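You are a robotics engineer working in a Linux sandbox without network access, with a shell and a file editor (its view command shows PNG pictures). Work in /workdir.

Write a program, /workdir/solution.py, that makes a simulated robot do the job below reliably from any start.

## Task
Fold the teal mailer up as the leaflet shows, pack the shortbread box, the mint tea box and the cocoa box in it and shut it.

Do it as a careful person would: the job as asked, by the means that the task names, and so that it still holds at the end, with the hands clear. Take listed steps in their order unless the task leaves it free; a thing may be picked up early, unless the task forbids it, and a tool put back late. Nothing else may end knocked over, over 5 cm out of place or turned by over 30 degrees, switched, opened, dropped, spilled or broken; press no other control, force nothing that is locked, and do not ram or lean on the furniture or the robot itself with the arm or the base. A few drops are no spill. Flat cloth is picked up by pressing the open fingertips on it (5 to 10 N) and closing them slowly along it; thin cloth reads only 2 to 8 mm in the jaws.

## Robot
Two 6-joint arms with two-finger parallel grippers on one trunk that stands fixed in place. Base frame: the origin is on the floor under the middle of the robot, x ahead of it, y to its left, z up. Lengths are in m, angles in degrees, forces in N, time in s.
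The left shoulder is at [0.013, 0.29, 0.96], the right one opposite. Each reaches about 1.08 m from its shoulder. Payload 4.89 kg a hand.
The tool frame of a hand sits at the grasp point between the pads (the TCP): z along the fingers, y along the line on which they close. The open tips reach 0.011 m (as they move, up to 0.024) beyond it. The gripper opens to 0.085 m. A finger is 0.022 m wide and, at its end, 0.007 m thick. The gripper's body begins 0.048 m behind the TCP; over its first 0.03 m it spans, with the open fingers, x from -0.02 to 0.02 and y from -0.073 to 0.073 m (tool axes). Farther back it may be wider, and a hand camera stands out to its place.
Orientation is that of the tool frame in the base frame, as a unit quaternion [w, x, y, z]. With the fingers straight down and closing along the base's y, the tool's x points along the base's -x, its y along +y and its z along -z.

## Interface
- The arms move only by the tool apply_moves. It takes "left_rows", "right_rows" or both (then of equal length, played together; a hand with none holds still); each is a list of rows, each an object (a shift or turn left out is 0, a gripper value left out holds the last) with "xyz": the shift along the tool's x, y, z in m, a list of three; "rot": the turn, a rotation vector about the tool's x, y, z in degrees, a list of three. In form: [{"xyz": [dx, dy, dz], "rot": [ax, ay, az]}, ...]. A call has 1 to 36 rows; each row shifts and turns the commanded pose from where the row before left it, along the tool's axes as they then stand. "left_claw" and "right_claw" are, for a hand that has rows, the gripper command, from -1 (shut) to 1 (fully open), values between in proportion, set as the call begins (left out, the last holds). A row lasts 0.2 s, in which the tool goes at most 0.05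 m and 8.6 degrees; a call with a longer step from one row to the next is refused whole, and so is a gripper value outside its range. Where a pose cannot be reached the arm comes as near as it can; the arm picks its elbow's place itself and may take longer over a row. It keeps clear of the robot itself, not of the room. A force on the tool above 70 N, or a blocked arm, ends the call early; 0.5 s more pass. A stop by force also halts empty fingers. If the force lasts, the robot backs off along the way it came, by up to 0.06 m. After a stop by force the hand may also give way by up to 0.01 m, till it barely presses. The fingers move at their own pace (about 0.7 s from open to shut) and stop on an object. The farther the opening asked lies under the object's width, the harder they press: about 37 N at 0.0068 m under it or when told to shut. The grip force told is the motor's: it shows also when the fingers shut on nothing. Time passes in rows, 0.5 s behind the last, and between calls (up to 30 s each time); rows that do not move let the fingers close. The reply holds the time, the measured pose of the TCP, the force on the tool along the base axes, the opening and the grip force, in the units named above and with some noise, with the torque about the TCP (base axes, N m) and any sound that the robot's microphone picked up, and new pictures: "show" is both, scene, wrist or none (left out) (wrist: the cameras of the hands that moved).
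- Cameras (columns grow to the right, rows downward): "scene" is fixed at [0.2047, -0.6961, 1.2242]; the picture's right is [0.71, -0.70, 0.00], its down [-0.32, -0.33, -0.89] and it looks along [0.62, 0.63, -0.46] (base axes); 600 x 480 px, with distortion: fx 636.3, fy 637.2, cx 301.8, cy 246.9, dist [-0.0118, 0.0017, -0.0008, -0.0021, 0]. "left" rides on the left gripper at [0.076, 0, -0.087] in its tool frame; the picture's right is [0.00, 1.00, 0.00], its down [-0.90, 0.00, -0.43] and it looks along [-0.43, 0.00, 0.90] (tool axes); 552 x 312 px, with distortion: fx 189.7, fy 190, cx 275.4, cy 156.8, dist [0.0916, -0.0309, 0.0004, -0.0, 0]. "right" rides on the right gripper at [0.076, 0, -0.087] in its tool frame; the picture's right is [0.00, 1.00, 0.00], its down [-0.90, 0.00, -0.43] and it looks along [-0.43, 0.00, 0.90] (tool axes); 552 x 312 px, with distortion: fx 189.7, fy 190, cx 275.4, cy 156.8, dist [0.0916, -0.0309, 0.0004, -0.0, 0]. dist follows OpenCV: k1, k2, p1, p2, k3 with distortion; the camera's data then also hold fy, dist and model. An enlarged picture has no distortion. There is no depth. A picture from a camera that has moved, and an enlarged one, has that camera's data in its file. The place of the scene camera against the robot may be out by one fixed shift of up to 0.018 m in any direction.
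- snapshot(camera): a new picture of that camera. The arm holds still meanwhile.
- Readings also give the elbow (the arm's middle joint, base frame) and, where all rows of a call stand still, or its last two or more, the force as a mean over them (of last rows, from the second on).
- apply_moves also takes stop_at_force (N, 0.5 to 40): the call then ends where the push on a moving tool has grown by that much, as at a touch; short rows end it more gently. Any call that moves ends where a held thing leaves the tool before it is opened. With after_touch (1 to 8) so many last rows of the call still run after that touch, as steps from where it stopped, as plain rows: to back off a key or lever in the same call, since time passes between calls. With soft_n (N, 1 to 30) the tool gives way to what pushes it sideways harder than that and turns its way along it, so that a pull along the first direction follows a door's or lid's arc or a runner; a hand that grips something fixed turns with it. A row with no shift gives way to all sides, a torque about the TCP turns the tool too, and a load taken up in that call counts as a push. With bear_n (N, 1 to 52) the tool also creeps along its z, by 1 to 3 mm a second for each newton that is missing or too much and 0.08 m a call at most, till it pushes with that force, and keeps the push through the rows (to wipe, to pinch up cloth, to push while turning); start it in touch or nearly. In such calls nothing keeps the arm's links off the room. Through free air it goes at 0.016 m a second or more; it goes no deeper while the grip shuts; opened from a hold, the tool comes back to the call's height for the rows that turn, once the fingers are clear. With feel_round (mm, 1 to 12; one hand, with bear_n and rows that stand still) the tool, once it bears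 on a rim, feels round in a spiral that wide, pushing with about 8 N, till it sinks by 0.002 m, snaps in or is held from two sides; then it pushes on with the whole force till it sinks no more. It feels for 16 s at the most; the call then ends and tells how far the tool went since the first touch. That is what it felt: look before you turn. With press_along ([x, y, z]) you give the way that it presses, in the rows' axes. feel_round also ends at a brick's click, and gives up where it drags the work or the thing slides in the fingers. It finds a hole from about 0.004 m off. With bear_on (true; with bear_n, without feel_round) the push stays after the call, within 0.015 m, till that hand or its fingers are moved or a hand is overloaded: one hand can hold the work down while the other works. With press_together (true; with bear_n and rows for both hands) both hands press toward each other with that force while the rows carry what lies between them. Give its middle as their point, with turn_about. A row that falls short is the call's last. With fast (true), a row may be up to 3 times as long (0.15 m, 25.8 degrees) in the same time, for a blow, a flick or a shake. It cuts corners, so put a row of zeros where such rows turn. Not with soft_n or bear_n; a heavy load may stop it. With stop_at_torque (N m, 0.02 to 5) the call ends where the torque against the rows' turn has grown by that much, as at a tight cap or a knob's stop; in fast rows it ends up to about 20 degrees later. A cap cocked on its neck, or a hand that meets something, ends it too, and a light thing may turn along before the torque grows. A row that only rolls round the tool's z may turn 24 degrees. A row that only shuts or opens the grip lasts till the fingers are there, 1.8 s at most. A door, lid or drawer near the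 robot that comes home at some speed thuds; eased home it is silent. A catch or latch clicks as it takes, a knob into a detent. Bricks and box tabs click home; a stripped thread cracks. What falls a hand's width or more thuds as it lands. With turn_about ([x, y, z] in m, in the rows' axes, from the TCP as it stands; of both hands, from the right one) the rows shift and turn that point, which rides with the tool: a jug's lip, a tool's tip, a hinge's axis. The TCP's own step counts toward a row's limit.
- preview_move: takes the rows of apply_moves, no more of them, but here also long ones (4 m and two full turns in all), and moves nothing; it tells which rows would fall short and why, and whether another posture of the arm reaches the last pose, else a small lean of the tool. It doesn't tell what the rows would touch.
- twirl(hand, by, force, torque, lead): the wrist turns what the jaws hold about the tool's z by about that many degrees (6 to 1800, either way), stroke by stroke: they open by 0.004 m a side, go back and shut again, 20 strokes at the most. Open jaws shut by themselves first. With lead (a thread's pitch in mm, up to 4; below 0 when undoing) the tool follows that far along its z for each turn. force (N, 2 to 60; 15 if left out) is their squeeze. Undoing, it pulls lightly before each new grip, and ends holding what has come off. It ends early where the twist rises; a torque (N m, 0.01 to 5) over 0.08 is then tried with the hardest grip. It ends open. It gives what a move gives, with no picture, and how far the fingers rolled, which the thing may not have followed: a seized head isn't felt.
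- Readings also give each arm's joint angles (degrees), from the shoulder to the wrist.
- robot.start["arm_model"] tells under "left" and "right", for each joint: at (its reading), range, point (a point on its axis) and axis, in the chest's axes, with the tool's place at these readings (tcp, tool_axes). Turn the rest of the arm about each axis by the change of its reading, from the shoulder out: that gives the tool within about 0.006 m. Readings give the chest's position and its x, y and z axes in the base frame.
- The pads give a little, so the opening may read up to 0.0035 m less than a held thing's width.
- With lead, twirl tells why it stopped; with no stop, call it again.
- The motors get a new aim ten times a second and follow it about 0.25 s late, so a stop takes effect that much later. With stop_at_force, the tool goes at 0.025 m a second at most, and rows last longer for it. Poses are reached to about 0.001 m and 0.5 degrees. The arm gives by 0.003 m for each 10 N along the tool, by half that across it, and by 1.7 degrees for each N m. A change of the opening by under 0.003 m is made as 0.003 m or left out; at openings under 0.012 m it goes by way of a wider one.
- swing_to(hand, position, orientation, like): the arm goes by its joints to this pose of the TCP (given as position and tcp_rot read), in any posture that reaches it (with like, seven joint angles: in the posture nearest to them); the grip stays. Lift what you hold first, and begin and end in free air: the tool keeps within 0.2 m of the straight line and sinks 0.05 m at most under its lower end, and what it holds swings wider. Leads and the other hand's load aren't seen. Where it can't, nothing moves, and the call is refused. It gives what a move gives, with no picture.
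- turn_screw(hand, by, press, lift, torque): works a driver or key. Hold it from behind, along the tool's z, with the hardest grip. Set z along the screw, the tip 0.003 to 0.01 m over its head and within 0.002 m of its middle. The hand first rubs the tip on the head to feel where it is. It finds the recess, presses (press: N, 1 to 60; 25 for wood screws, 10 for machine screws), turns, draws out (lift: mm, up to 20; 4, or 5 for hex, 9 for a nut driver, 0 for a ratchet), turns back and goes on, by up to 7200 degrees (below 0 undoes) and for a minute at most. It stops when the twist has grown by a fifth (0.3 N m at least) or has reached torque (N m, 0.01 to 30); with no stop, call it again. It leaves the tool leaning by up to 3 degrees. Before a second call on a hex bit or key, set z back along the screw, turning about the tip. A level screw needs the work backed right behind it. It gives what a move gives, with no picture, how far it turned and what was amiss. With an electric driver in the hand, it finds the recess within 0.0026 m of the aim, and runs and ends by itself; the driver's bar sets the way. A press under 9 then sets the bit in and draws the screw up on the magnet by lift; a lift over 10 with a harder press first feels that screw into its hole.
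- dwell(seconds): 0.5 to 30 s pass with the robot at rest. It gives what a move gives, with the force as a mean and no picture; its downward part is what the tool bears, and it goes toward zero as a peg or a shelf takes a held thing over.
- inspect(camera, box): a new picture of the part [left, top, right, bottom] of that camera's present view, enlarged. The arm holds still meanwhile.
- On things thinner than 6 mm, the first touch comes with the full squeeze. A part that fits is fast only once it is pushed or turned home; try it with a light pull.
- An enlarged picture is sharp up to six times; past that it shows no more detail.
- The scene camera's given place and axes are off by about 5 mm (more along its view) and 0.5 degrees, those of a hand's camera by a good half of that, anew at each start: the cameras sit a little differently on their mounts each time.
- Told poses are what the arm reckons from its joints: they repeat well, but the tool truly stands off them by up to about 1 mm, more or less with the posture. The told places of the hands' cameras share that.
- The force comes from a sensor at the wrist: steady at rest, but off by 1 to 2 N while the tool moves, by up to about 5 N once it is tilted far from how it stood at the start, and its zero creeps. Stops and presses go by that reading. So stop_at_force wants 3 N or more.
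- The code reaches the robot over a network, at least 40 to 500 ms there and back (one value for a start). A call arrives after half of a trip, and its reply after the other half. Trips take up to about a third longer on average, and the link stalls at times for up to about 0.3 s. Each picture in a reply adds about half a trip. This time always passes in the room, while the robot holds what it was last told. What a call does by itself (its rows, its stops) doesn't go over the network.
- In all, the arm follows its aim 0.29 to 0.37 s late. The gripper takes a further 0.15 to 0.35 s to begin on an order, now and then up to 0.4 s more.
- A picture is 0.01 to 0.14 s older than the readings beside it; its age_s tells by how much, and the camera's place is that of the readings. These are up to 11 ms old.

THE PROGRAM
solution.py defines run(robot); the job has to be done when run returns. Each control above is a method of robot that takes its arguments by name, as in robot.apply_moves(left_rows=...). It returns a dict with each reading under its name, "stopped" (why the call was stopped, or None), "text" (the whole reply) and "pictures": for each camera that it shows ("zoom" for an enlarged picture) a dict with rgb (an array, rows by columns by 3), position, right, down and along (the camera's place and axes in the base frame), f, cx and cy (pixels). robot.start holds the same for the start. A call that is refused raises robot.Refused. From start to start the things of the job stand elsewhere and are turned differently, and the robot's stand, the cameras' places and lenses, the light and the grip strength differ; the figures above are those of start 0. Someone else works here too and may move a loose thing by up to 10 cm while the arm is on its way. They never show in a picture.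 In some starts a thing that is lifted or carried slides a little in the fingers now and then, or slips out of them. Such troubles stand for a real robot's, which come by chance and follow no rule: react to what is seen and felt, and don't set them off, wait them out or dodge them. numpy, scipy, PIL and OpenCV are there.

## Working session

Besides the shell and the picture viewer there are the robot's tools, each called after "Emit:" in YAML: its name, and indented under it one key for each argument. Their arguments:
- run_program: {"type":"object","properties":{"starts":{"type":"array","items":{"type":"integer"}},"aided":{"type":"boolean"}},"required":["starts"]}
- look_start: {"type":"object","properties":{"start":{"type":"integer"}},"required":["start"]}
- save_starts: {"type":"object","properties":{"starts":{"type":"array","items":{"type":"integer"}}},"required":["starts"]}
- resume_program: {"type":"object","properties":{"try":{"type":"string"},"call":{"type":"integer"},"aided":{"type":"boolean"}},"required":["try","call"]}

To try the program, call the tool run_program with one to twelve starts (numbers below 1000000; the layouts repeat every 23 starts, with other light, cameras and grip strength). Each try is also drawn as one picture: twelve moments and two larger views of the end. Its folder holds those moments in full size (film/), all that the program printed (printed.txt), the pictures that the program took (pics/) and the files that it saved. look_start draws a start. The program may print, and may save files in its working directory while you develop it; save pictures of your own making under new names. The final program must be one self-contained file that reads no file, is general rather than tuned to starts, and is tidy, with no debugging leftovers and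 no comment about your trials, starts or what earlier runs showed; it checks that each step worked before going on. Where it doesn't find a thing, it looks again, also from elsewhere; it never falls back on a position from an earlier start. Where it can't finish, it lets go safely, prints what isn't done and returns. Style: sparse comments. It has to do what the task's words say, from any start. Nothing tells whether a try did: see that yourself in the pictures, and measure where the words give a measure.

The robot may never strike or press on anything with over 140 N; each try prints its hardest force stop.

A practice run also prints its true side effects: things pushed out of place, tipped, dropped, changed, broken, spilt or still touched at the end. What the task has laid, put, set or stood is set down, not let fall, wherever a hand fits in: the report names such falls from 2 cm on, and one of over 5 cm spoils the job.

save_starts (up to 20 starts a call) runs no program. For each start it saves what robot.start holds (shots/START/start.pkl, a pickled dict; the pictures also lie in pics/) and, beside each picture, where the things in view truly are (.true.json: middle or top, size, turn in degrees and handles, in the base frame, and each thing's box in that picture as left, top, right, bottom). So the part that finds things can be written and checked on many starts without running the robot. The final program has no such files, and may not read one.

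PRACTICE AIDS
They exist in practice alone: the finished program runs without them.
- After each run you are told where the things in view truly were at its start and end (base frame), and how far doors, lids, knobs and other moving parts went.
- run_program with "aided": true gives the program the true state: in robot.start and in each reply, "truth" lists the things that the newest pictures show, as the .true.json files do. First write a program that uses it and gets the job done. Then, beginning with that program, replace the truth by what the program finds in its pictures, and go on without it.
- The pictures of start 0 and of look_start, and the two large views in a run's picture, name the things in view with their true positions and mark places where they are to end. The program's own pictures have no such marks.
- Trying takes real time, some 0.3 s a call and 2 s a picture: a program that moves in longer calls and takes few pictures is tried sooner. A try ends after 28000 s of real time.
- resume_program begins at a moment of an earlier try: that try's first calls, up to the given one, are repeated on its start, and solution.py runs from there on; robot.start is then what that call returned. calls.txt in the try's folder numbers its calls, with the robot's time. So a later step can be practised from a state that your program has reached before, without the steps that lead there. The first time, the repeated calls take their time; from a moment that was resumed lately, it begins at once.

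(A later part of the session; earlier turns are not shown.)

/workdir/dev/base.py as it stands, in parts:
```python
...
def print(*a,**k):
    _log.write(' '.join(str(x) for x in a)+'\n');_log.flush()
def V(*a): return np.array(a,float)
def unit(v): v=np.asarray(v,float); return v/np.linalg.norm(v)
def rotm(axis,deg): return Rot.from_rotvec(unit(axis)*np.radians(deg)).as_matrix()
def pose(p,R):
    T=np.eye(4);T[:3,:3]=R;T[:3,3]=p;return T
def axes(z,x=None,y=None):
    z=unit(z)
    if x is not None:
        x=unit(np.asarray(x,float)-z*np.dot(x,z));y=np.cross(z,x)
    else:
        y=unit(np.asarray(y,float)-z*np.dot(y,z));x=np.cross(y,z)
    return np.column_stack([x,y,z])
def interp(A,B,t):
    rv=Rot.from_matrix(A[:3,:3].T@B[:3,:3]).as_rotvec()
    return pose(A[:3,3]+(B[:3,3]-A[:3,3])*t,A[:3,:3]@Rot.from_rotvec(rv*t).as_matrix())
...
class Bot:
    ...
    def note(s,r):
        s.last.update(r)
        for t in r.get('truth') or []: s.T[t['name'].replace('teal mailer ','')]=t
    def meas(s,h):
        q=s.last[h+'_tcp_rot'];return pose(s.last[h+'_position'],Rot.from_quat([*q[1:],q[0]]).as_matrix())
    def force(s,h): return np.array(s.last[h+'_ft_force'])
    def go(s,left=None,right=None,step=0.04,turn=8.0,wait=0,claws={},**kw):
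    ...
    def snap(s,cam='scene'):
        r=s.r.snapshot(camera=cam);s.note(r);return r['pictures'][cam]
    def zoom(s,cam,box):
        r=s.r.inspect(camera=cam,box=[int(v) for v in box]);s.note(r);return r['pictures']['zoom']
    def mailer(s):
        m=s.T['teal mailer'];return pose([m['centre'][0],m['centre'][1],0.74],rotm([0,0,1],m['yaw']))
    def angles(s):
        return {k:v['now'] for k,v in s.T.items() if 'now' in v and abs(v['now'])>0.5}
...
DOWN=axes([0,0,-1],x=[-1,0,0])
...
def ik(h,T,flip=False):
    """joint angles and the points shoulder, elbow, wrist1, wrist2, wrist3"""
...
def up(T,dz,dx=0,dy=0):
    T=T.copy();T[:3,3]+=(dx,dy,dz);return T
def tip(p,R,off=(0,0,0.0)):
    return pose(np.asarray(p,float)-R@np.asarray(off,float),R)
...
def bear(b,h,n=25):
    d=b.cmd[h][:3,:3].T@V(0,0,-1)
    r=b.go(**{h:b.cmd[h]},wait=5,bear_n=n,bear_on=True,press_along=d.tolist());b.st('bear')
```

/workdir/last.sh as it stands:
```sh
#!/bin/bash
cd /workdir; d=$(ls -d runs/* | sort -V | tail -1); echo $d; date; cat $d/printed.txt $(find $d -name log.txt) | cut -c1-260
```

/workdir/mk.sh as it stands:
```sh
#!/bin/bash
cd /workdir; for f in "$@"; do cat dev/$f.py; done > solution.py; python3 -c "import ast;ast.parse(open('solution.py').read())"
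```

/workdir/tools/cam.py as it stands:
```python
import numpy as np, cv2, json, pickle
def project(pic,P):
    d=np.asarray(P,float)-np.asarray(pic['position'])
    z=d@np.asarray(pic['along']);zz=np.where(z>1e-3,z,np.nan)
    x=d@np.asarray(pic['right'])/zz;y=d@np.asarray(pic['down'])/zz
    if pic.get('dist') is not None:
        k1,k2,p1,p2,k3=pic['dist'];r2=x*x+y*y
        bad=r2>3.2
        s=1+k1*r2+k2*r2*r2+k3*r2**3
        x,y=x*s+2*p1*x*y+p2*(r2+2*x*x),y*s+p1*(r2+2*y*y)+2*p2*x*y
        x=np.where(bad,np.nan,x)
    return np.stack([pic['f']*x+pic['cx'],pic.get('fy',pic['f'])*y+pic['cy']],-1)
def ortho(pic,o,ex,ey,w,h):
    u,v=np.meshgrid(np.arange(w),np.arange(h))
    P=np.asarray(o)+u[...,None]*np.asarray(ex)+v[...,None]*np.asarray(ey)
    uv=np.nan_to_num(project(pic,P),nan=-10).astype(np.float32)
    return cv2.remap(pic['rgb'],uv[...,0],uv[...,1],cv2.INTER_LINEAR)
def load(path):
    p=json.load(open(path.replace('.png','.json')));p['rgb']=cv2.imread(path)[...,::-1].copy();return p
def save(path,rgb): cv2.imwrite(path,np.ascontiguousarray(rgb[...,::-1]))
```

Emit:
resume_program:
  try: "006_start19"
  call: 33
  aided: true

```text
start 19: the program ran to its end; ended at 156 s after 18 calls; force stops 0; side effects: tea mailer is still touched; tea mailer back is still touched; picture: runs/013_start19/film.png
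truly, at the start (base frame, m): teal mailer middle [0.722, -0.105, 0.741], turned -92.0 degrees; shortbread box middle [0.722, -0.377, 0.755], turned -18.0 degrees; teal mailer inside top [0.726, -0.106, 0.743], turned -92.0 degrees; mint tea box middle [0.832, 0.192, 0.758], turned 29.0 degrees; cocoa box middle [0.965, -0.348, 0.757], turned -90.0 degrees; teal mailer right inner wall middle [0.714, -0.293, 0.741], turned to 0.0 degrees (shut 90.0, open 0.0); teal mailer right wall top middle [0.716, -0.261, 0.741], turned to 0.0 degrees (shut 90.0, open 0.0); teal mailer right front ear middle [0.63, -0.218, 0.741], turned to -0.0 degrees (shut 90.0, open 0.0); teal mailer right outer wall middle [0.717, -0.228, 0.741], turned to -0.0 degrees (shut 90.0, open 0.0); teal mailer left front ear middle [0.64, 0.014, 0.741], turned to -0.0 degrees (shut 90.0, open 0.0); teal mailer left inner wall middle [0.73, 0.083, 0.741], turned to 0.0 degrees (shut 90.0, open 0.0); teal mailer left wall top middle [0.729, 0.05, 0.741], turned to 0.0 degrees (shut 90.0, open 0.0); teal mailer right back ear middle [0.804, -0.225, 0.741], turned to 0.0 degrees (shut 90.0, open 0.0); teal mailer left outer wall middle [0.727, 0.018, 0.741], turned to -0.0 degrees (shut 90.0, open 0.0); teal mailer front wall middle [0.634, -0.102, 0.741], turned to 0.0 degrees (shut 90.0, open 0.0); teal mailer right lid wing middle [0.894, -0.216, 0.741], turned to 0.0 degrees (shut 90.0, open 0.0)
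truly, at the end (base frame, m): teal mailer middle [0.657, -0.106, 0.742], turned -102.0 degrees; shortbread box middle [0.722, -0.377, 0.755], turned -18.0 degrees; teal mailer inside top [0.661, -0.107, 0.743], turned -102.0 degrees; mint tea box middle [0.832, 0.192, 0.758], turned 29.0 degrees; cocoa box middle [0.965, -0.348, 0.757], turned -90.0 degrees; teal mailer front wall middle [0.6, -0.093, 0.771], turned to 92.4 degrees (shut 90.0, open 0.0); teal mailer back wall middle [0.743, -0.125, 0.741], turned to -0.0 degrees (shut 90.0, open 0.0); teal mailer right back ear middle [0.717, -0.238, 0.742], turned to 1.3 degrees (shut 90.0, open 0.0); teal mailer left front ear middle [0.607, 0.018, 0.77], turned to -40.2 degrees (shut 90.0, open 0.0); teal mailer right outer wall middle [0.63, -0.226, 0.742], turned to 0.7 degrees (shut 90.0, open 0.0); teal mailer lid middle [0.828, -0.143, 0.741], turned to 0.0 degrees (shut 90.0, open 0.0); teal mailer right lid wing middle [0.807, -0.245, 0.742], turned to 1.1 degrees (shut 90.0, open 0.0); teal mailer right wall top middle [0.623, -0.258, 0.742], turned to -0.0 degrees (shut 90.0, open 0.0); teal mailer left outer wall middle [0.683, 0.014, 0.742], turned to 0.1 degrees (shut 90.0, open 0.0); teal mailer right front ear middle [0.56, -0.197, 0.77], turned to -40.2 degrees (shut 90.0, open 0.0); teal mailer right inner wall middle [0.616, -0.289, 0.743], turned to -0.0 degrees (shut 90.0, open 0.0)
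truly, parts that move: teal mailer right inner wall turns from 90 (shut) to 0 (open) degrees: 0 at the start, 0 to 0 on the way, -0 at the end; teal mailer right wall top turns from 90 (shut) to 0 (open) degrees: 0 at the start, 0 to 0 on the way, -0 at the end; teal mailer right front ear turns from 90 (shut) to 0 (open) degrees: -0 at the start, -77.8 to -0 on the way, -40.2 at the end; teal mailer right outer wall turns from 90 (shut) to 0 (open) degrees: -0 at the start, -0 to 1.3 on the way, 0.7 at the end; teal mailer left front ear turns from 90 (shut) to 0 (open) degrees: -0 at the start, -77.8 to 0.4 on the way, -40.2 at the end; teal mailer left inner wall turns from 90 (shut) to 0 (open) degrees: 0 at the start, 0 to 0 on the way, 0 at the end; teal mailer left wall top turns from 90 (shut) to 0 (open) degrees: 0 at the start, 0 to 0 on the way, 0 at the end; teal mailer right back ear turns from 90 (shut) to 0 (open) degrees: 0 at the start, 0 to 1.4 on the way, 1.3 at the end
```

```bash
cd /workdir; ./last.sh
```

```text
runs/013_start19
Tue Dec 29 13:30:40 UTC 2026
{'name': 'teal mailer', 'centre': [0.652, -0.104, 0.741], 'size': [0.186, 0.118, 0.003], 'yaw': -100.0, 'tilt': 0, 'foot_top_z': [0.74, 0.743]}
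bear t 97.6 | l err [-0.2  0.5  0.4] F [ 0.7 -0.9  0.7] w 0.0 | r err [0. 0. 0.] F [-5.   1.8 24.8] w 0.0881
90 t 103.7 | l err [-0.7  0.5  0.2] F [-2.6  1.  -1.8] w 0.0 | r err [ 0.6 -0.5  0.7] F [-2.5  1.7 24.7] w 0.0881
held {'front wall': 84.9, 'back wall': 2.0, 'right back ear': 1.2, 'right lid wing': 1.1} [0.653, -0.106, 0.744]
free t 106.8 | l err [-0.2  0.9 -0. ] F [1.4 0.  1.2] w 0.0 | r err [ 0.8 -0.5  0.3] F [-3.5  1.2 23.8] w 0.0881
free {'front wall': 44.0, 'right back ear': 1.2, 'right lid wing': 1.1}
120 t 110.7 | l err [-0.6  0.4  0.5] F [-3.4  0.2  0.8] w 0.0 | r err [ 1.1 -0.6  0.2] F [-3.3 -0.2 23.9] w 0.0881
held {'front wall': 112.6, 'right back ear': 1.2, 'right lid wing': 1.1} [0.654, -0.106, 0.742]
free t 113.9 | l err [0.  0.5 0.6] F [0.5 0.3 1.1] w 0.0 | r err [ 1.1 -0.6  0.2] F [-3.4 -0.4 24.2] w 0.0881
free {'front wall': 59.2, 'right back ear': 1.2, 'right lid wing': 1.1}
120 t 117.3 | l err [-0.4  0.3  0.4] F [-3.2  0.2  2. ] w 0.0 | r err [ 1.1 -0.6  0.2] F [-3.3 -0.3 23.9] w 0.0881
held {'front wall': 113.0, 'right back ear': 1.2, 'right lid wing': 1.1} [0.654, -0.106, 0.742]
dwell t 128.5 | l err [-0.2  0.4  0.4] F [-3.   0.5  1.9] w 0.0 | r err [ 1.4 -0.6  0.1] F [-3.  -0.1 23.8] w 0.0881
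free t 131.6 | l err [0.2 0.1 0.4] F [1.6 0.4 0.7] w 0.0 | r err [ 1.4 -0.6  0.1] F [-3.  -0.2 24.2] w 0.0881
free {'front wall': 66.3, 'right back ear': 1.2, 'right lid wing': 1.1}
150 t 135.7 | l err [-0.9  0.5  3.7] F [-4.5  0.6  7.3] w 0.0 | r err [ 1.7 -0.8  0.1] F [-1.6  2.3 25.1] w 0.0881
held {'front wall': 140.4, 'left front ear': -11.5, 'right back ear': 1.2, 'right front ear': -11.5, 'right lid wing': 1.1} [0.655, -0.106, 0.741]
free t 139.3 | l err [0.1 1.  0.6] F [1.  0.3 0.3] w 0.0 | r err [ 1.7 -0.8  0.1] F [-2.   2.1 25.3] w 0.0881
free {'front wall': 76.6, 'left front ear': -0.7, 'right back ear': 1.2, 'right front ear': -0.7, 'right lid wing': 1.1}
170 t 143.6 | l err [-0.6  0.3  8.2] F [-5.3  1.2 16. ] w 0.0 | r err [ 1.9 -1.8 -0.1] F [-0.3 -1.8 25.1] w 0.0881
held {'front wall': 155.0, 'right outer wall': 0.7, 'left front ear': -55.3, 'right back ear': 1.4, 'right front ear': -55.3, 'right lid wing': 1.1} [0.657, -0.106, 0.741]
free t 147.4 | l err [ 0.1 -0.1  0.1] F [1.6 0.  1.2] w 0.0 | r err [ 1.9 -1.8 -0.1] F [-0.9 -2.  25.6] w 0.0881
free {'front wall': 86.2, 'right outer wall': 0.7, 'left front ear': -32.6, 'right back ear': 1.4, 'right front ear': -32.6, 'right lid wing': 1.1}
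  OFF left (np.float64(0.010530264595232782), np.float64(0.4436516835911329))
180 t 151.6 | l err [0. 0. 0.] F [-12.5   3.   21.2] w 0.0 | r err [ 1.8 -1.7 -0.1] F [ 0.6 -2.1 24.1] w 0.0881
held {'front wall': 161.1, 'right outer wall': 0.7, 'left front ear': -77.8, 'right back ear': 1.4, 'right front ear': -77.8, 'right lid wing': 1.1} [0.657, -0.106, 0.741]
  OFF left (np.float64(0.010331603210867134), np.float64(0.4586532870703952))
free t 155.5 | l err [0. 0. 0.] F [1.3 0.2 1.4] w 0.0 | r err [ 1.9 -1.7 -0.1] F [-0.8 -2.1 25.6] w 0.0881
free {'front wall': 92.4, 'right outer wall': 0.7, 'left front ear': -40.2, 'right back ear': 1.3, 'right front ear': -40.2, 'right lid wing': 1.1}
```

```bash
cd /workdir; cat > dev/e7.py <<'E'
def rows_of(A,seq):
    out=[]
    for B in seq:
        D=np.linalg.inv(A)@B;A=B
        out.append({'xyz':D[:3,3].tolist(),'rot':np.degrees(Rot.from_matrix(D[:3,:3]).as_rotvec()).tolist()})
    return out
def run(robot):
    b=Bot(robot);b.snap();M=b.mailer()
    b.go(left=up(b.cmd['left'],0.06,-0.04),right=up(b.cmd['right'],0.04))
    R=axes([-0.5,0,-1],x=[1,0,0]);P=M@tip([0.06,0.075,0.003],R,(0.011,0,0.011))
    b.go(right=[up(P,0.03),up(P,0.001)],claws={'right':1});bear(b,'right',25)
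    def ft(a,r=0.046,s=1):
        R=axes([0.3,np.interp(a,[40,90,130,180],[0.5,0.5,0.6,0.3]) if s>0 else np.interp(a,[0,90],[0,0]),-1],y=[0,1,0])
        if R[0,0]>0: R=R@rotm([0,0,1],180)
        a=np.radians(a);n=s*V(0,-np.sin(a),-np.cos(a));p=V(-0.03,-0.059,0.0015)+r*V(0,-np.cos(a),np.sin(a))+0.0015*n
        C=[V(x,y,0.024) for x in (-0.011,0.011) for y in (-0.0075,0.0075)]
        d=min((R@(c-V(0,0,0.024)))@n for c in C)
        return M@tip(p-d*n,R,(0,0,0.024))
    A=lambda:b.angles().get('front wall')
    b.go(left=[up(ft(40),0.05,-0.04),up(ft(40),0.0,-0.04)]);a0=50
    for a,w in ((140,0),(140,3),(140,10),(140,25),(140,30)):
        b.go(left=[ft(x) for x in np.arange(a0,a+1,10)],wait=3,show='wrist');print('held',A(),b.force('left'),b.last['time_s'])
        if w: b.note(robot.dwell(seconds=w));print(' dwell',w,b.force('left'))
        a0=60
        b.go(left=[ft(x) for x in np.arange(a,a0-1,-10)],wait=2,show='scene');print(' free',A(),b.force('left'),b.last['time_s'])
    b.go(left=[up(ft(60),0.05),up(ft(115,s=-1),0.05),ft(115,s=-1)],show='scene');print('inside',A());a0=110
    for a in (60,30,10):
        b.go(left=[ft(x,s=-1) for x in np.arange(a0,a-1,-10)],wait=3,show='scene');print('held',A(),b.force('left'))
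        b.go(left=[ft(x,s=-1) for x in np.arange(a,111,10)],wait=2,show='scene');print(' free',A(),b.force('left'))
    b.go(left=up(b.cmd['left'],0.1),right=up(b.cmd['right'],0.1))
    b.go(left=pose([0.62,0.25,0.9],DOWN),right=pose([0.62,-0.25,0.9],DOWN),claws={'left':-1,'right':-1})
    print(b.meas('left')[:3,3],b.meas('right')[:3,3])
    for name,tl,tr,rl,rr in (('vert',0,0,0,0),('vert y along x, cams out',0,0,90,-90),('cams in',0,0,-90,90),('tilt15',15,15,0,0),('tilt30',30,30,0,0),('tilt30 cams in',30,30,-90,90),('tilt 0/45',0,45,0,0),('tilt 0/30 out',0,30,90,-90)):
        RL=rotm([1,0,0],-tl)@DOWN@rotm([0,0,1],rl);RR=rotm([1,0,0],tr)@DOWN@rotm([0,0,1],rr)
        gs=np.r_[0.4,np.arange(0.26,-0.02,-0.008)][:36]
        r=robot.preview_move(left_rows=rows_of(b.cmd['left'],[pose([0.62,g/2,0.8],RL) for g in gs]),right_rows=rows_of(b.cmd['right'],[pose([0.62,-g/2,0.8],RR) for g in gs]))
        print(name,RL[:,0].round(1),r['text'][:330])
E
./mk.sh base e7; sed -i 's/cut -c1-260/cut -c1-420/' last.sh
```

```text
(no output)
```

Emit:
resume_program:
  try: "006_start19"
  call: 33
  aided: true

```text
start 19: the program ran to its end; ended at 241 s after 36 calls; force stops 0; side effects: none; picture: runs/014_start19/film.png
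truly, at the start (base frame, m): teal mailer middle [0.722, -0.105, 0.741], turned -92.0 degrees; shortbread box middle [0.722, -0.377, 0.755], turned -18.0 degrees; teal mailer inside top [0.726, -0.106, 0.743], turned -92.0 degrees; mint tea box middle [0.832, 0.192, 0.758], turned 29.0 degrees; cocoa box middle [0.965, -0.348, 0.757], turned -90.0 degrees; teal mailer right inner wall middle [0.714, -0.293, 0.741], turned to 0.0 degrees (shut 90.0, open 0.0); teal mailer right wall top middle [0.716, -0.261, 0.741], turned to 0.0 degrees (shut 90.0, open 0.0); teal mailer right front ear middle [0.63, -0.218, 0.741], turned to -0.0 degrees (shut 90.0, open 0.0); teal mailer right outer wall middle [0.717, -0.228, 0.741], turned to -0.0 degrees (shut 90.0, open 0.0); teal mailer left front ear middle [0.64, 0.014, 0.741], turned to -0.0 degrees (shut 90.0, open 0.0); teal mailer left inner wall middle [0.73, 0.083, 0.741], turned to 0.0 degrees (shut 90.0, open 0.0); teal mailer left wall top middle [0.729, 0.05, 0.741], turned to 0.0 degrees (shut 90.0, open 0.0); teal mailer right back ear middle [0.804, -0.225, 0.741], turned to 0.0 degrees (shut 90.0, open 0.0); teal mailer left outer wall middle [0.727, 0.018, 0.741], turned to -0.0 degrees (shut 90.0, open 0.0); teal mailer front wall middle [0.634, -0.102, 0.741], turned to 0.0 degrees (shut 90.0, open 0.0); teal mailer right lid wing middle [0.894, -0.216, 0.741], turned to 0.0 degrees (shut 90.0, open 0.0)
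truly, at the end (base frame, m): teal mailer middle [0.655, -0.106, 0.742], turned -102.0 degrees; shortbread box middle [0.722, -0.377, 0.755], turned -18.0 degrees; teal mailer inside top [0.659, -0.107, 0.743], turned -102.0 degrees; mint tea box middle [0.832, 0.192, 0.758], turned 29.0 degrees; cocoa box middle [0.965, -0.348, 0.757], turned -90.0 degrees; teal mailer right wall top middle [0.623, -0.259, 0.742], turned to -0.0 degrees (shut 90.0, open 0.0); teal mailer right outer wall middle [0.63, -0.226, 0.742], turned to 0.2 degrees (shut 90.0, open 0.0); teal mailer right inner wall middle [0.617, -0.29, 0.742], turned to -0.0 degrees (shut 90.0, open 0.0); teal mailer right front ear middle [0.551, -0.203, 0.757], turned to -0.1 degrees (shut 90.0, open 0.0); teal mailer right back ear middle [0.717, -0.238, 0.742], turned to 1.2 degrees (shut 90.0, open 0.0); teal mailer front wall middle [0.574, -0.089, 0.757], turned to 32.7 degrees (shut 90.0, open 0.0); teal mailer back wall middle [0.742, -0.124, 0.742], turned to -0.0 degrees (shut 90.0, open 0.0); teal mailer right lid wing middle [0.807, -0.244, 0.742], turned to 1.0 degrees (shut 90.0, open 0.0); teal mailer left inner wall middle [0.694, 0.078, 0.742], turned to -0.0 degrees (shut 90.0, open 0.0); teal mailer left wall top middle [0.687, 0.046, 0.742], turned to -0.0 degrees (shut 90.0, open 0.0); teal mailer left front ear middle [0.598, 0.024, 0.757], turned to 0.1 degrees (shut 90.0, open 0.0)
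truly, parts that move: teal mailer right inner wall turns from 90 (shut) to 0 (open) degrees: 0 at the start, 0 to 0 on the way, -0 at the end; teal mailer right wall top turns from 90 (shut) to 0 (open) degrees: 0 at the start, 0 to 0 on the way, -0 at the end; teal mailer right front ear turns from 90 (shut) to 0 (open) degrees: -0 at the start, -0.1 to -0 on the way, -0.1 at the end; teal mailer right outer wall turns from 90 (shut) to 0 (open) degrees: -0 at the start, -0 to 0.7 on the way, 0.2 at the end; teal mailer left front ear turns from 90 (shut) to 0 (open) degrees: -0 at the start, -0 to 0.4 on the way, 0.1 at the end; teal mailer left inner wall turns from 90 (shut) to 0 (open) degrees: 0 at the start, 0 to 0 on the way, -0 at the end; teal mailer left wall top turns from 90 (shut) to 0 (open) degrees: 0 at the start, 0 to 0 on the way, -0 at the end; teal mailer right back ear turns from 90 (shut) to 0 (open) degrees: 0 at the start, 0 to 1.3 on the way, 1.2 at the end
```

```bash
cd /workdir; ./last.sh
```

```text
runs/014_start19
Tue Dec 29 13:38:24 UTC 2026
bear t 97.4 | l err [-0.5  0.4  0.5] F [ 0.5 -0.9  0.6] w 0.0 | r err [0. 0. 0.] F [-5.1  1.8 24.2] w 0.0881
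held 131.4 [-2.3 -1.   2.8] 103.5
 free 70.2 [1.5 0.5 0.6] 106.9
held 131.2 [-0.9 -0.9  3.4] 110.5
 dwell 3 [-1.1  1.9  2.4]
 free 77.1 [ 1.5 -0.3  1.3] 117.9
held 132.2 [-1.1 -1.1  3.8] 121.6
 dwell 10 [-0.9 -0.8  3.4]
 free 78.5 [1.3 0.3 0.5] 136.0
held 132.4 [-1.6  0.7  2.6] 139.6
 dwell 25 [-1.1  1.1  2.7]
 free 78.7 [1.  0.5 0.7] 169.0
held 132.5 [-0.5 -0.1  3.2] 172.6
 dwell 30 [-0.8  0.4  3. ]
 free 78.7 [1.1 1.  0.6] 206.9
inside 78.7
held 57.9 [1.3 0.1 1. ]
 free 63.1 [0.4 0.4 0.7]
held 30.3 [1.8 0.8 1.1]
 free 53.4 [1.2 0.8 0.7]
held 11.0 [0.2 2.3 2.1]
 free 32.7 [0.7 1.3 0.2]
STOPPED stopped in row 3 (right hand): the held thing left the tool; the commanded pose is now the measured one
[0.6193 0.2498 0.901 ] [ 0.6196 -0.2498  0.9001]
vert [-1.  0.  0.] every row is in reach
vert y along x, cams out [-0.  1.  0.] every row is in reach
cams in [-0. -1.  0.] every row is in reach
tilt15 [-1.  0.  0.] every row is in reach
tilt30 [-1.  0.  0.] every row is in reach
tilt30 cams in [-0.  -0.9  0.5] every row is in reach
tilt 0/45 [-1.  0.  0.] every row is in reach
tilt 0/30 out [-0.  1.  0.] every row is in reach
```

```bash
cd /workdir; cat > dev/e8.py <<'E'
def proj(pic,P):
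    d=P-pic['position'];z=d@pic['along'];return V(pic['f']*(d@pic['right'])/z+pic['cx'],pic['f']*(d@pic['down'])/z+pic['cy'])
def run(robot):
    b=Bot(robot);sc=robot.start['pictures']['scene']
    b.go(left=pose([0.4,0.5,1.05],DOWN));out=[]
    p=V(0.72,-0.12,0.87);v=unit(p+V(0,0,0.05)-sc['position'])
    z=unit(V(0,0,-1)+v*v[2])
    for R,ws in ((axes(z,x=-v),(0.085,0.045,0.0)),(axes(z,y=v),(0.0,))):
        for w in ws:
            b.go(right=pose(p,R),claws={'right':w/0.0425-1},wait=6)
            for s,o in ((115,-0.06),(45,-0.01)):
                c=proj(sc,p+o*z);pic=b.zoom('scene',[c[0]-s*1.25,max(0,c[1]-s),c[0]+s*1.25,c[1]+s]);out.append((pic,b.meas('right'),w))
    pickle.dump(out,open('g.pkl','wb'))
    for tilt in (50,60,70,80,90):
        for az in (0,30,60,90):
            d=V(np.cos(np.radians(az)),np.sin(np.radians(az)),0)*np.sin(np.radians(tilt))+V(0,0,-np.cos(np.radians(tilt)))
            T=pose([0.54,-0.1,0.75],axes(d,x=np.cross(d,[0,0,1])*-1))
            D=np.linalg.inv(b.cmd['right'])@T
            r=robot.preview_move(right_rows=[{'xyz':D[:3,3].tolist(),'rot':np.degrees(Rot.from_matrix(D[:3,:3]).as_rotvec()).tolist()}])
            print(tilt,az,ik('right',T)[0].round(),r['text'][:110])
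E
./mk.sh base e8
```

```text
(no output)
```

Emit:
run_program:
  starts: [19]

```text
start 19: the program ran to its end; ended at 31 s after 33 calls; force stops 0; side effects: none; picture: runs/015_start19/film.png
truly, at the start (base frame, m): teal mailer middle [0.722, -0.105, 0.741], turned -92.0 degrees; shortbread box middle [0.722, -0.377, 0.755], turned -18.0 degrees; teal mailer inside top [0.726, -0.106, 0.743], turned -92.0 degrees; mint tea box middle [0.832, 0.192, 0.758], turned 29.0 degrees; cocoa box middle [0.965, -0.348, 0.757], turned -90.0 degrees; teal mailer right inner wall middle [0.714, -0.293, 0.741], turned to 0.0 degrees (shut 90.0, open 0.0); teal mailer right wall top middle [0.716, -0.261, 0.741], turned to 0.0 degrees (shut 90.0, open 0.0); teal mailer right front ear middle [0.63, -0.218, 0.741], turned to -0.0 degrees (shut 90.0, open 0.0); teal mailer right outer wall middle [0.717, -0.228, 0.741], turned to -0.0 degrees (shut 90.0, open 0.0); teal mailer left front ear middle [0.64, 0.014, 0.741], turned to -0.0 degrees (shut 90.0, open 0.0); teal mailer left inner wall middle [0.73, 0.083, 0.741], turned to 0.0 degrees (shut 90.0, open 0.0); teal mailer left wall top middle [0.729, 0.05, 0.741], turned to 0.0 degrees (shut 90.0, open 0.0); teal mailer right back ear middle [0.804, -0.225, 0.741], turned to 0.0 degrees (shut 90.0, open 0.0); teal mailer left outer wall middle [0.727, 0.018, 0.741], turned to -0.0 degrees (shut 90.0, open 0.0); teal mailer front wall middle [0.634, -0.102, 0.741], turned to 0.0 degrees (shut 90.0, open 0.0); teal mailer right lid wing middle [0.894, -0.216, 0.741], turned to 0.0 degrees (shut 90.0, open 0.0)
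truly, at the end (base frame, m): teal mailer middle [0.722, -0.105, 0.741], turned -92.0 degrees; shortbread box middle [0.722, -0.377, 0.755], turned -18.0 degrees; teal mailer inside top [0.726, -0.106, 0.743], turned -92.0 degrees; mint tea box middle [0.832, 0.192, 0.758], turned 29.0 degrees; cocoa box middle [0.965, -0.348, 0.757], turned -90.0 degrees; teal mailer front wall middle [0.634, -0.102, 0.741], turned to 0.0 degrees (shut 90.0, open 0.0); teal mailer back wall middle [0.811, -0.109, 0.741], turned to -0.0 degrees (shut 90.0, open 0.0); teal mailer right outer wall middle [0.717, -0.228, 0.741], turned to -0.0 degrees (shut 90.0, open 0.0); teal mailer right front ear middle [0.63, -0.218, 0.741], turned to -0.0 degrees (shut 90.0, open 0.0); teal mailer right back ear middle [0.804, -0.225, 0.741], turned to 0.0 degrees (shut 90.0, open 0.0); teal mailer left outer wall middle [0.727, 0.018, 0.741], turned to -0.0 degrees (shut 90.0, open 0.0); teal mailer right wall top middle [0.716, -0.261, 0.741], turned to 0.0 degrees (shut 90.0, open 0.0); teal mailer left front ear middle [0.64, 0.014, 0.741], turned to -0.0 degrees (shut 90.0, open 0.0); teal mailer left back ear middle [0.814, 0.007, 0.741], turned to 0.0 degrees (shut 90.0, open 0.0); teal mailer left wall top middle [0.729, 0.05, 0.741], turned to 0.0 degrees (shut 90.0, open 0.0); teal mailer right inner wall middle [0.714, -0.293, 0.741], turned to 0.0 degrees (shut 90.0, open 0.0)
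truly, parts that move: teal mailer right inner wall turns from 90 (shut) to 0 (open) degrees: 0 at the start, 0 to 0 on the way, 0 at the end; teal mailer right wall top turns from 90 (shut) to 0 (open) degrees: 0 at the start, 0 to 0 on the way, 0 at the end; teal mailer right front ear turns from 90 (shut) to 0 (open) degrees: -0 at the start, -0 to -0 on the way, -0 at the end; teal mailer right outer wall turns from 90 (shut) to 0 (open) degrees: -0 at the start, -0 to -0 on the way, -0 at the end; teal mailer left front ear turns from 90 (shut) to 0 (open) degrees: -0 at the start, -0 to -0 on the way, -0 at the end; teal mailer left inner wall turns from 90 (shut) to 0 (open) degrees: 0 at the start, 0 to 0 on the way, 0 at the end; teal mailer left wall top turns from 90 (shut) to 0 (open) degrees: 0 at the start, 0 to 0 on the way, 0 at the end; teal mailer right back ear turns from 90 (shut) to 0 (open) degrees: 0 at the start, 0 to 0 on the way, 0 at the end
```

```bash
cd /workdir; ./last.sh; cat > /tmp/a.py <<'E'
import sys,glob;sys.path.insert(0,'tools')
from cam import *
out=pickle.load(open(sorted(glob.glob('runs/*/g.pkl'))[-1],'rb'))
ims=[]
for i in (0,2,4,6,5,7):
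    pic,T,w=out[i];R=T[:3,:3];p=T[:3,3];e=R[:,1] if i<6 else R[:,0]
    r=0.0004 if i%2==0 else 0.00015;W,Hh=(560,560) if i%2==0 else (560,560);z0=-0.19 if i%2==0 else -0.05
    im=ortho(pic,p-e*r*W/2+R[:,2]*z0,e*r,R[:,2]*r,W,Hh)
    im=(255*(im/255.)**0.6).astype(np.uint8);g=20 if i%2==0 else 10
    for a in range(-120,121,g):
        u=int(round(a/1000/r+W/2))
        if 0<=u<W: im[::5,u]=(255,0,0);cv2.putText(im,str(a),(u+1,10),0,0.35,(0,0,255))
    for a in range(-180,41,g):
        v=int(round((a/1000-z0)/r))
        if 0<=v<Hh: im[v,::5]=(255,0,0);cv2.putText(im,str(a),(1,v-1),0,0.35,(0,0,255))
    ims.append(im)
save('v/m.png',np.vstack([np.hstack(ims[:3]),np.hstack(ims[3:])]))
E
python3 /tmp/a.py
```

```text
runs/015_start19
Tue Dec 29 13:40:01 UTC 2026
50 0 [ 29.  51. 127. 224. 112. 110.] every row is in reach
50 30 [ 15.  52. 133. 234.  79.  81.] every row is in reach
50 60 [  4.  48. 132. 214.  50.  46.] every row is in reach
50 90 [  0.  40. 124. 165.  40.   0.] every row is in reach
60 0 [ 31.  59. 124. 239. 117. 107.] every row is in reach
60 30 [ 14.  61. 131. 251.  77.  82.] every row is in reach
60 60 [  1.  57. 131. 229.  42.  50.] every row is in reach
60 90 [ -3.  44. 124. 164.  30.  -6.] every row is in reach
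70 0 [ 33.  66. 120. 253. 120. 102.] every row is in reach
70 30 [ 14.  68. 127. 265.  75.  84.] every row is in reach
70 60 [ -2.  66. 127. 245.  34.  58.] every row is in reach
70 90 [ -5.  48. 124. 158.  21. -14.] every row is in reach
80 0 [ 33.  73. 114. 265. 123.  97.] every row is in reach
80 30 [ 13.  75. 122. 277.  73.  87.] right hand would fall short: row 1 (row 1: joint 4 at its end (1 is at the shoulder); short by 0.007 m and 3.0
80 60 [ -3.  74. 120. 262.  28.  71.] every row is in reach
80 90 [ -6.  50. 122. 140.  12. -33.] every row is in reach
90 0 [ 34.  79. 107. 276. 124.  90.] right hand would fall short: row 1 (row 1: joint 4 at its end (1 is at the shoulder); short by 0.007 m and 3.0
90 30 [ 13.  81. 115. -73.  73.  90.] right hand would fall short: row 1 (row 1: joint 4 at its end (1 is at the shoulder); short by 0.024 m and 11.
90 60 [ -4.  80. 110. 280.  26.  90.] right hand would fall short: row 1 (row 1: joint 4 at its end (1 is at the shoulder); short by 0.007 m and 3.0
90 90 [ -7.  52. 108.  70.   7. -90.] every row is in reach
```

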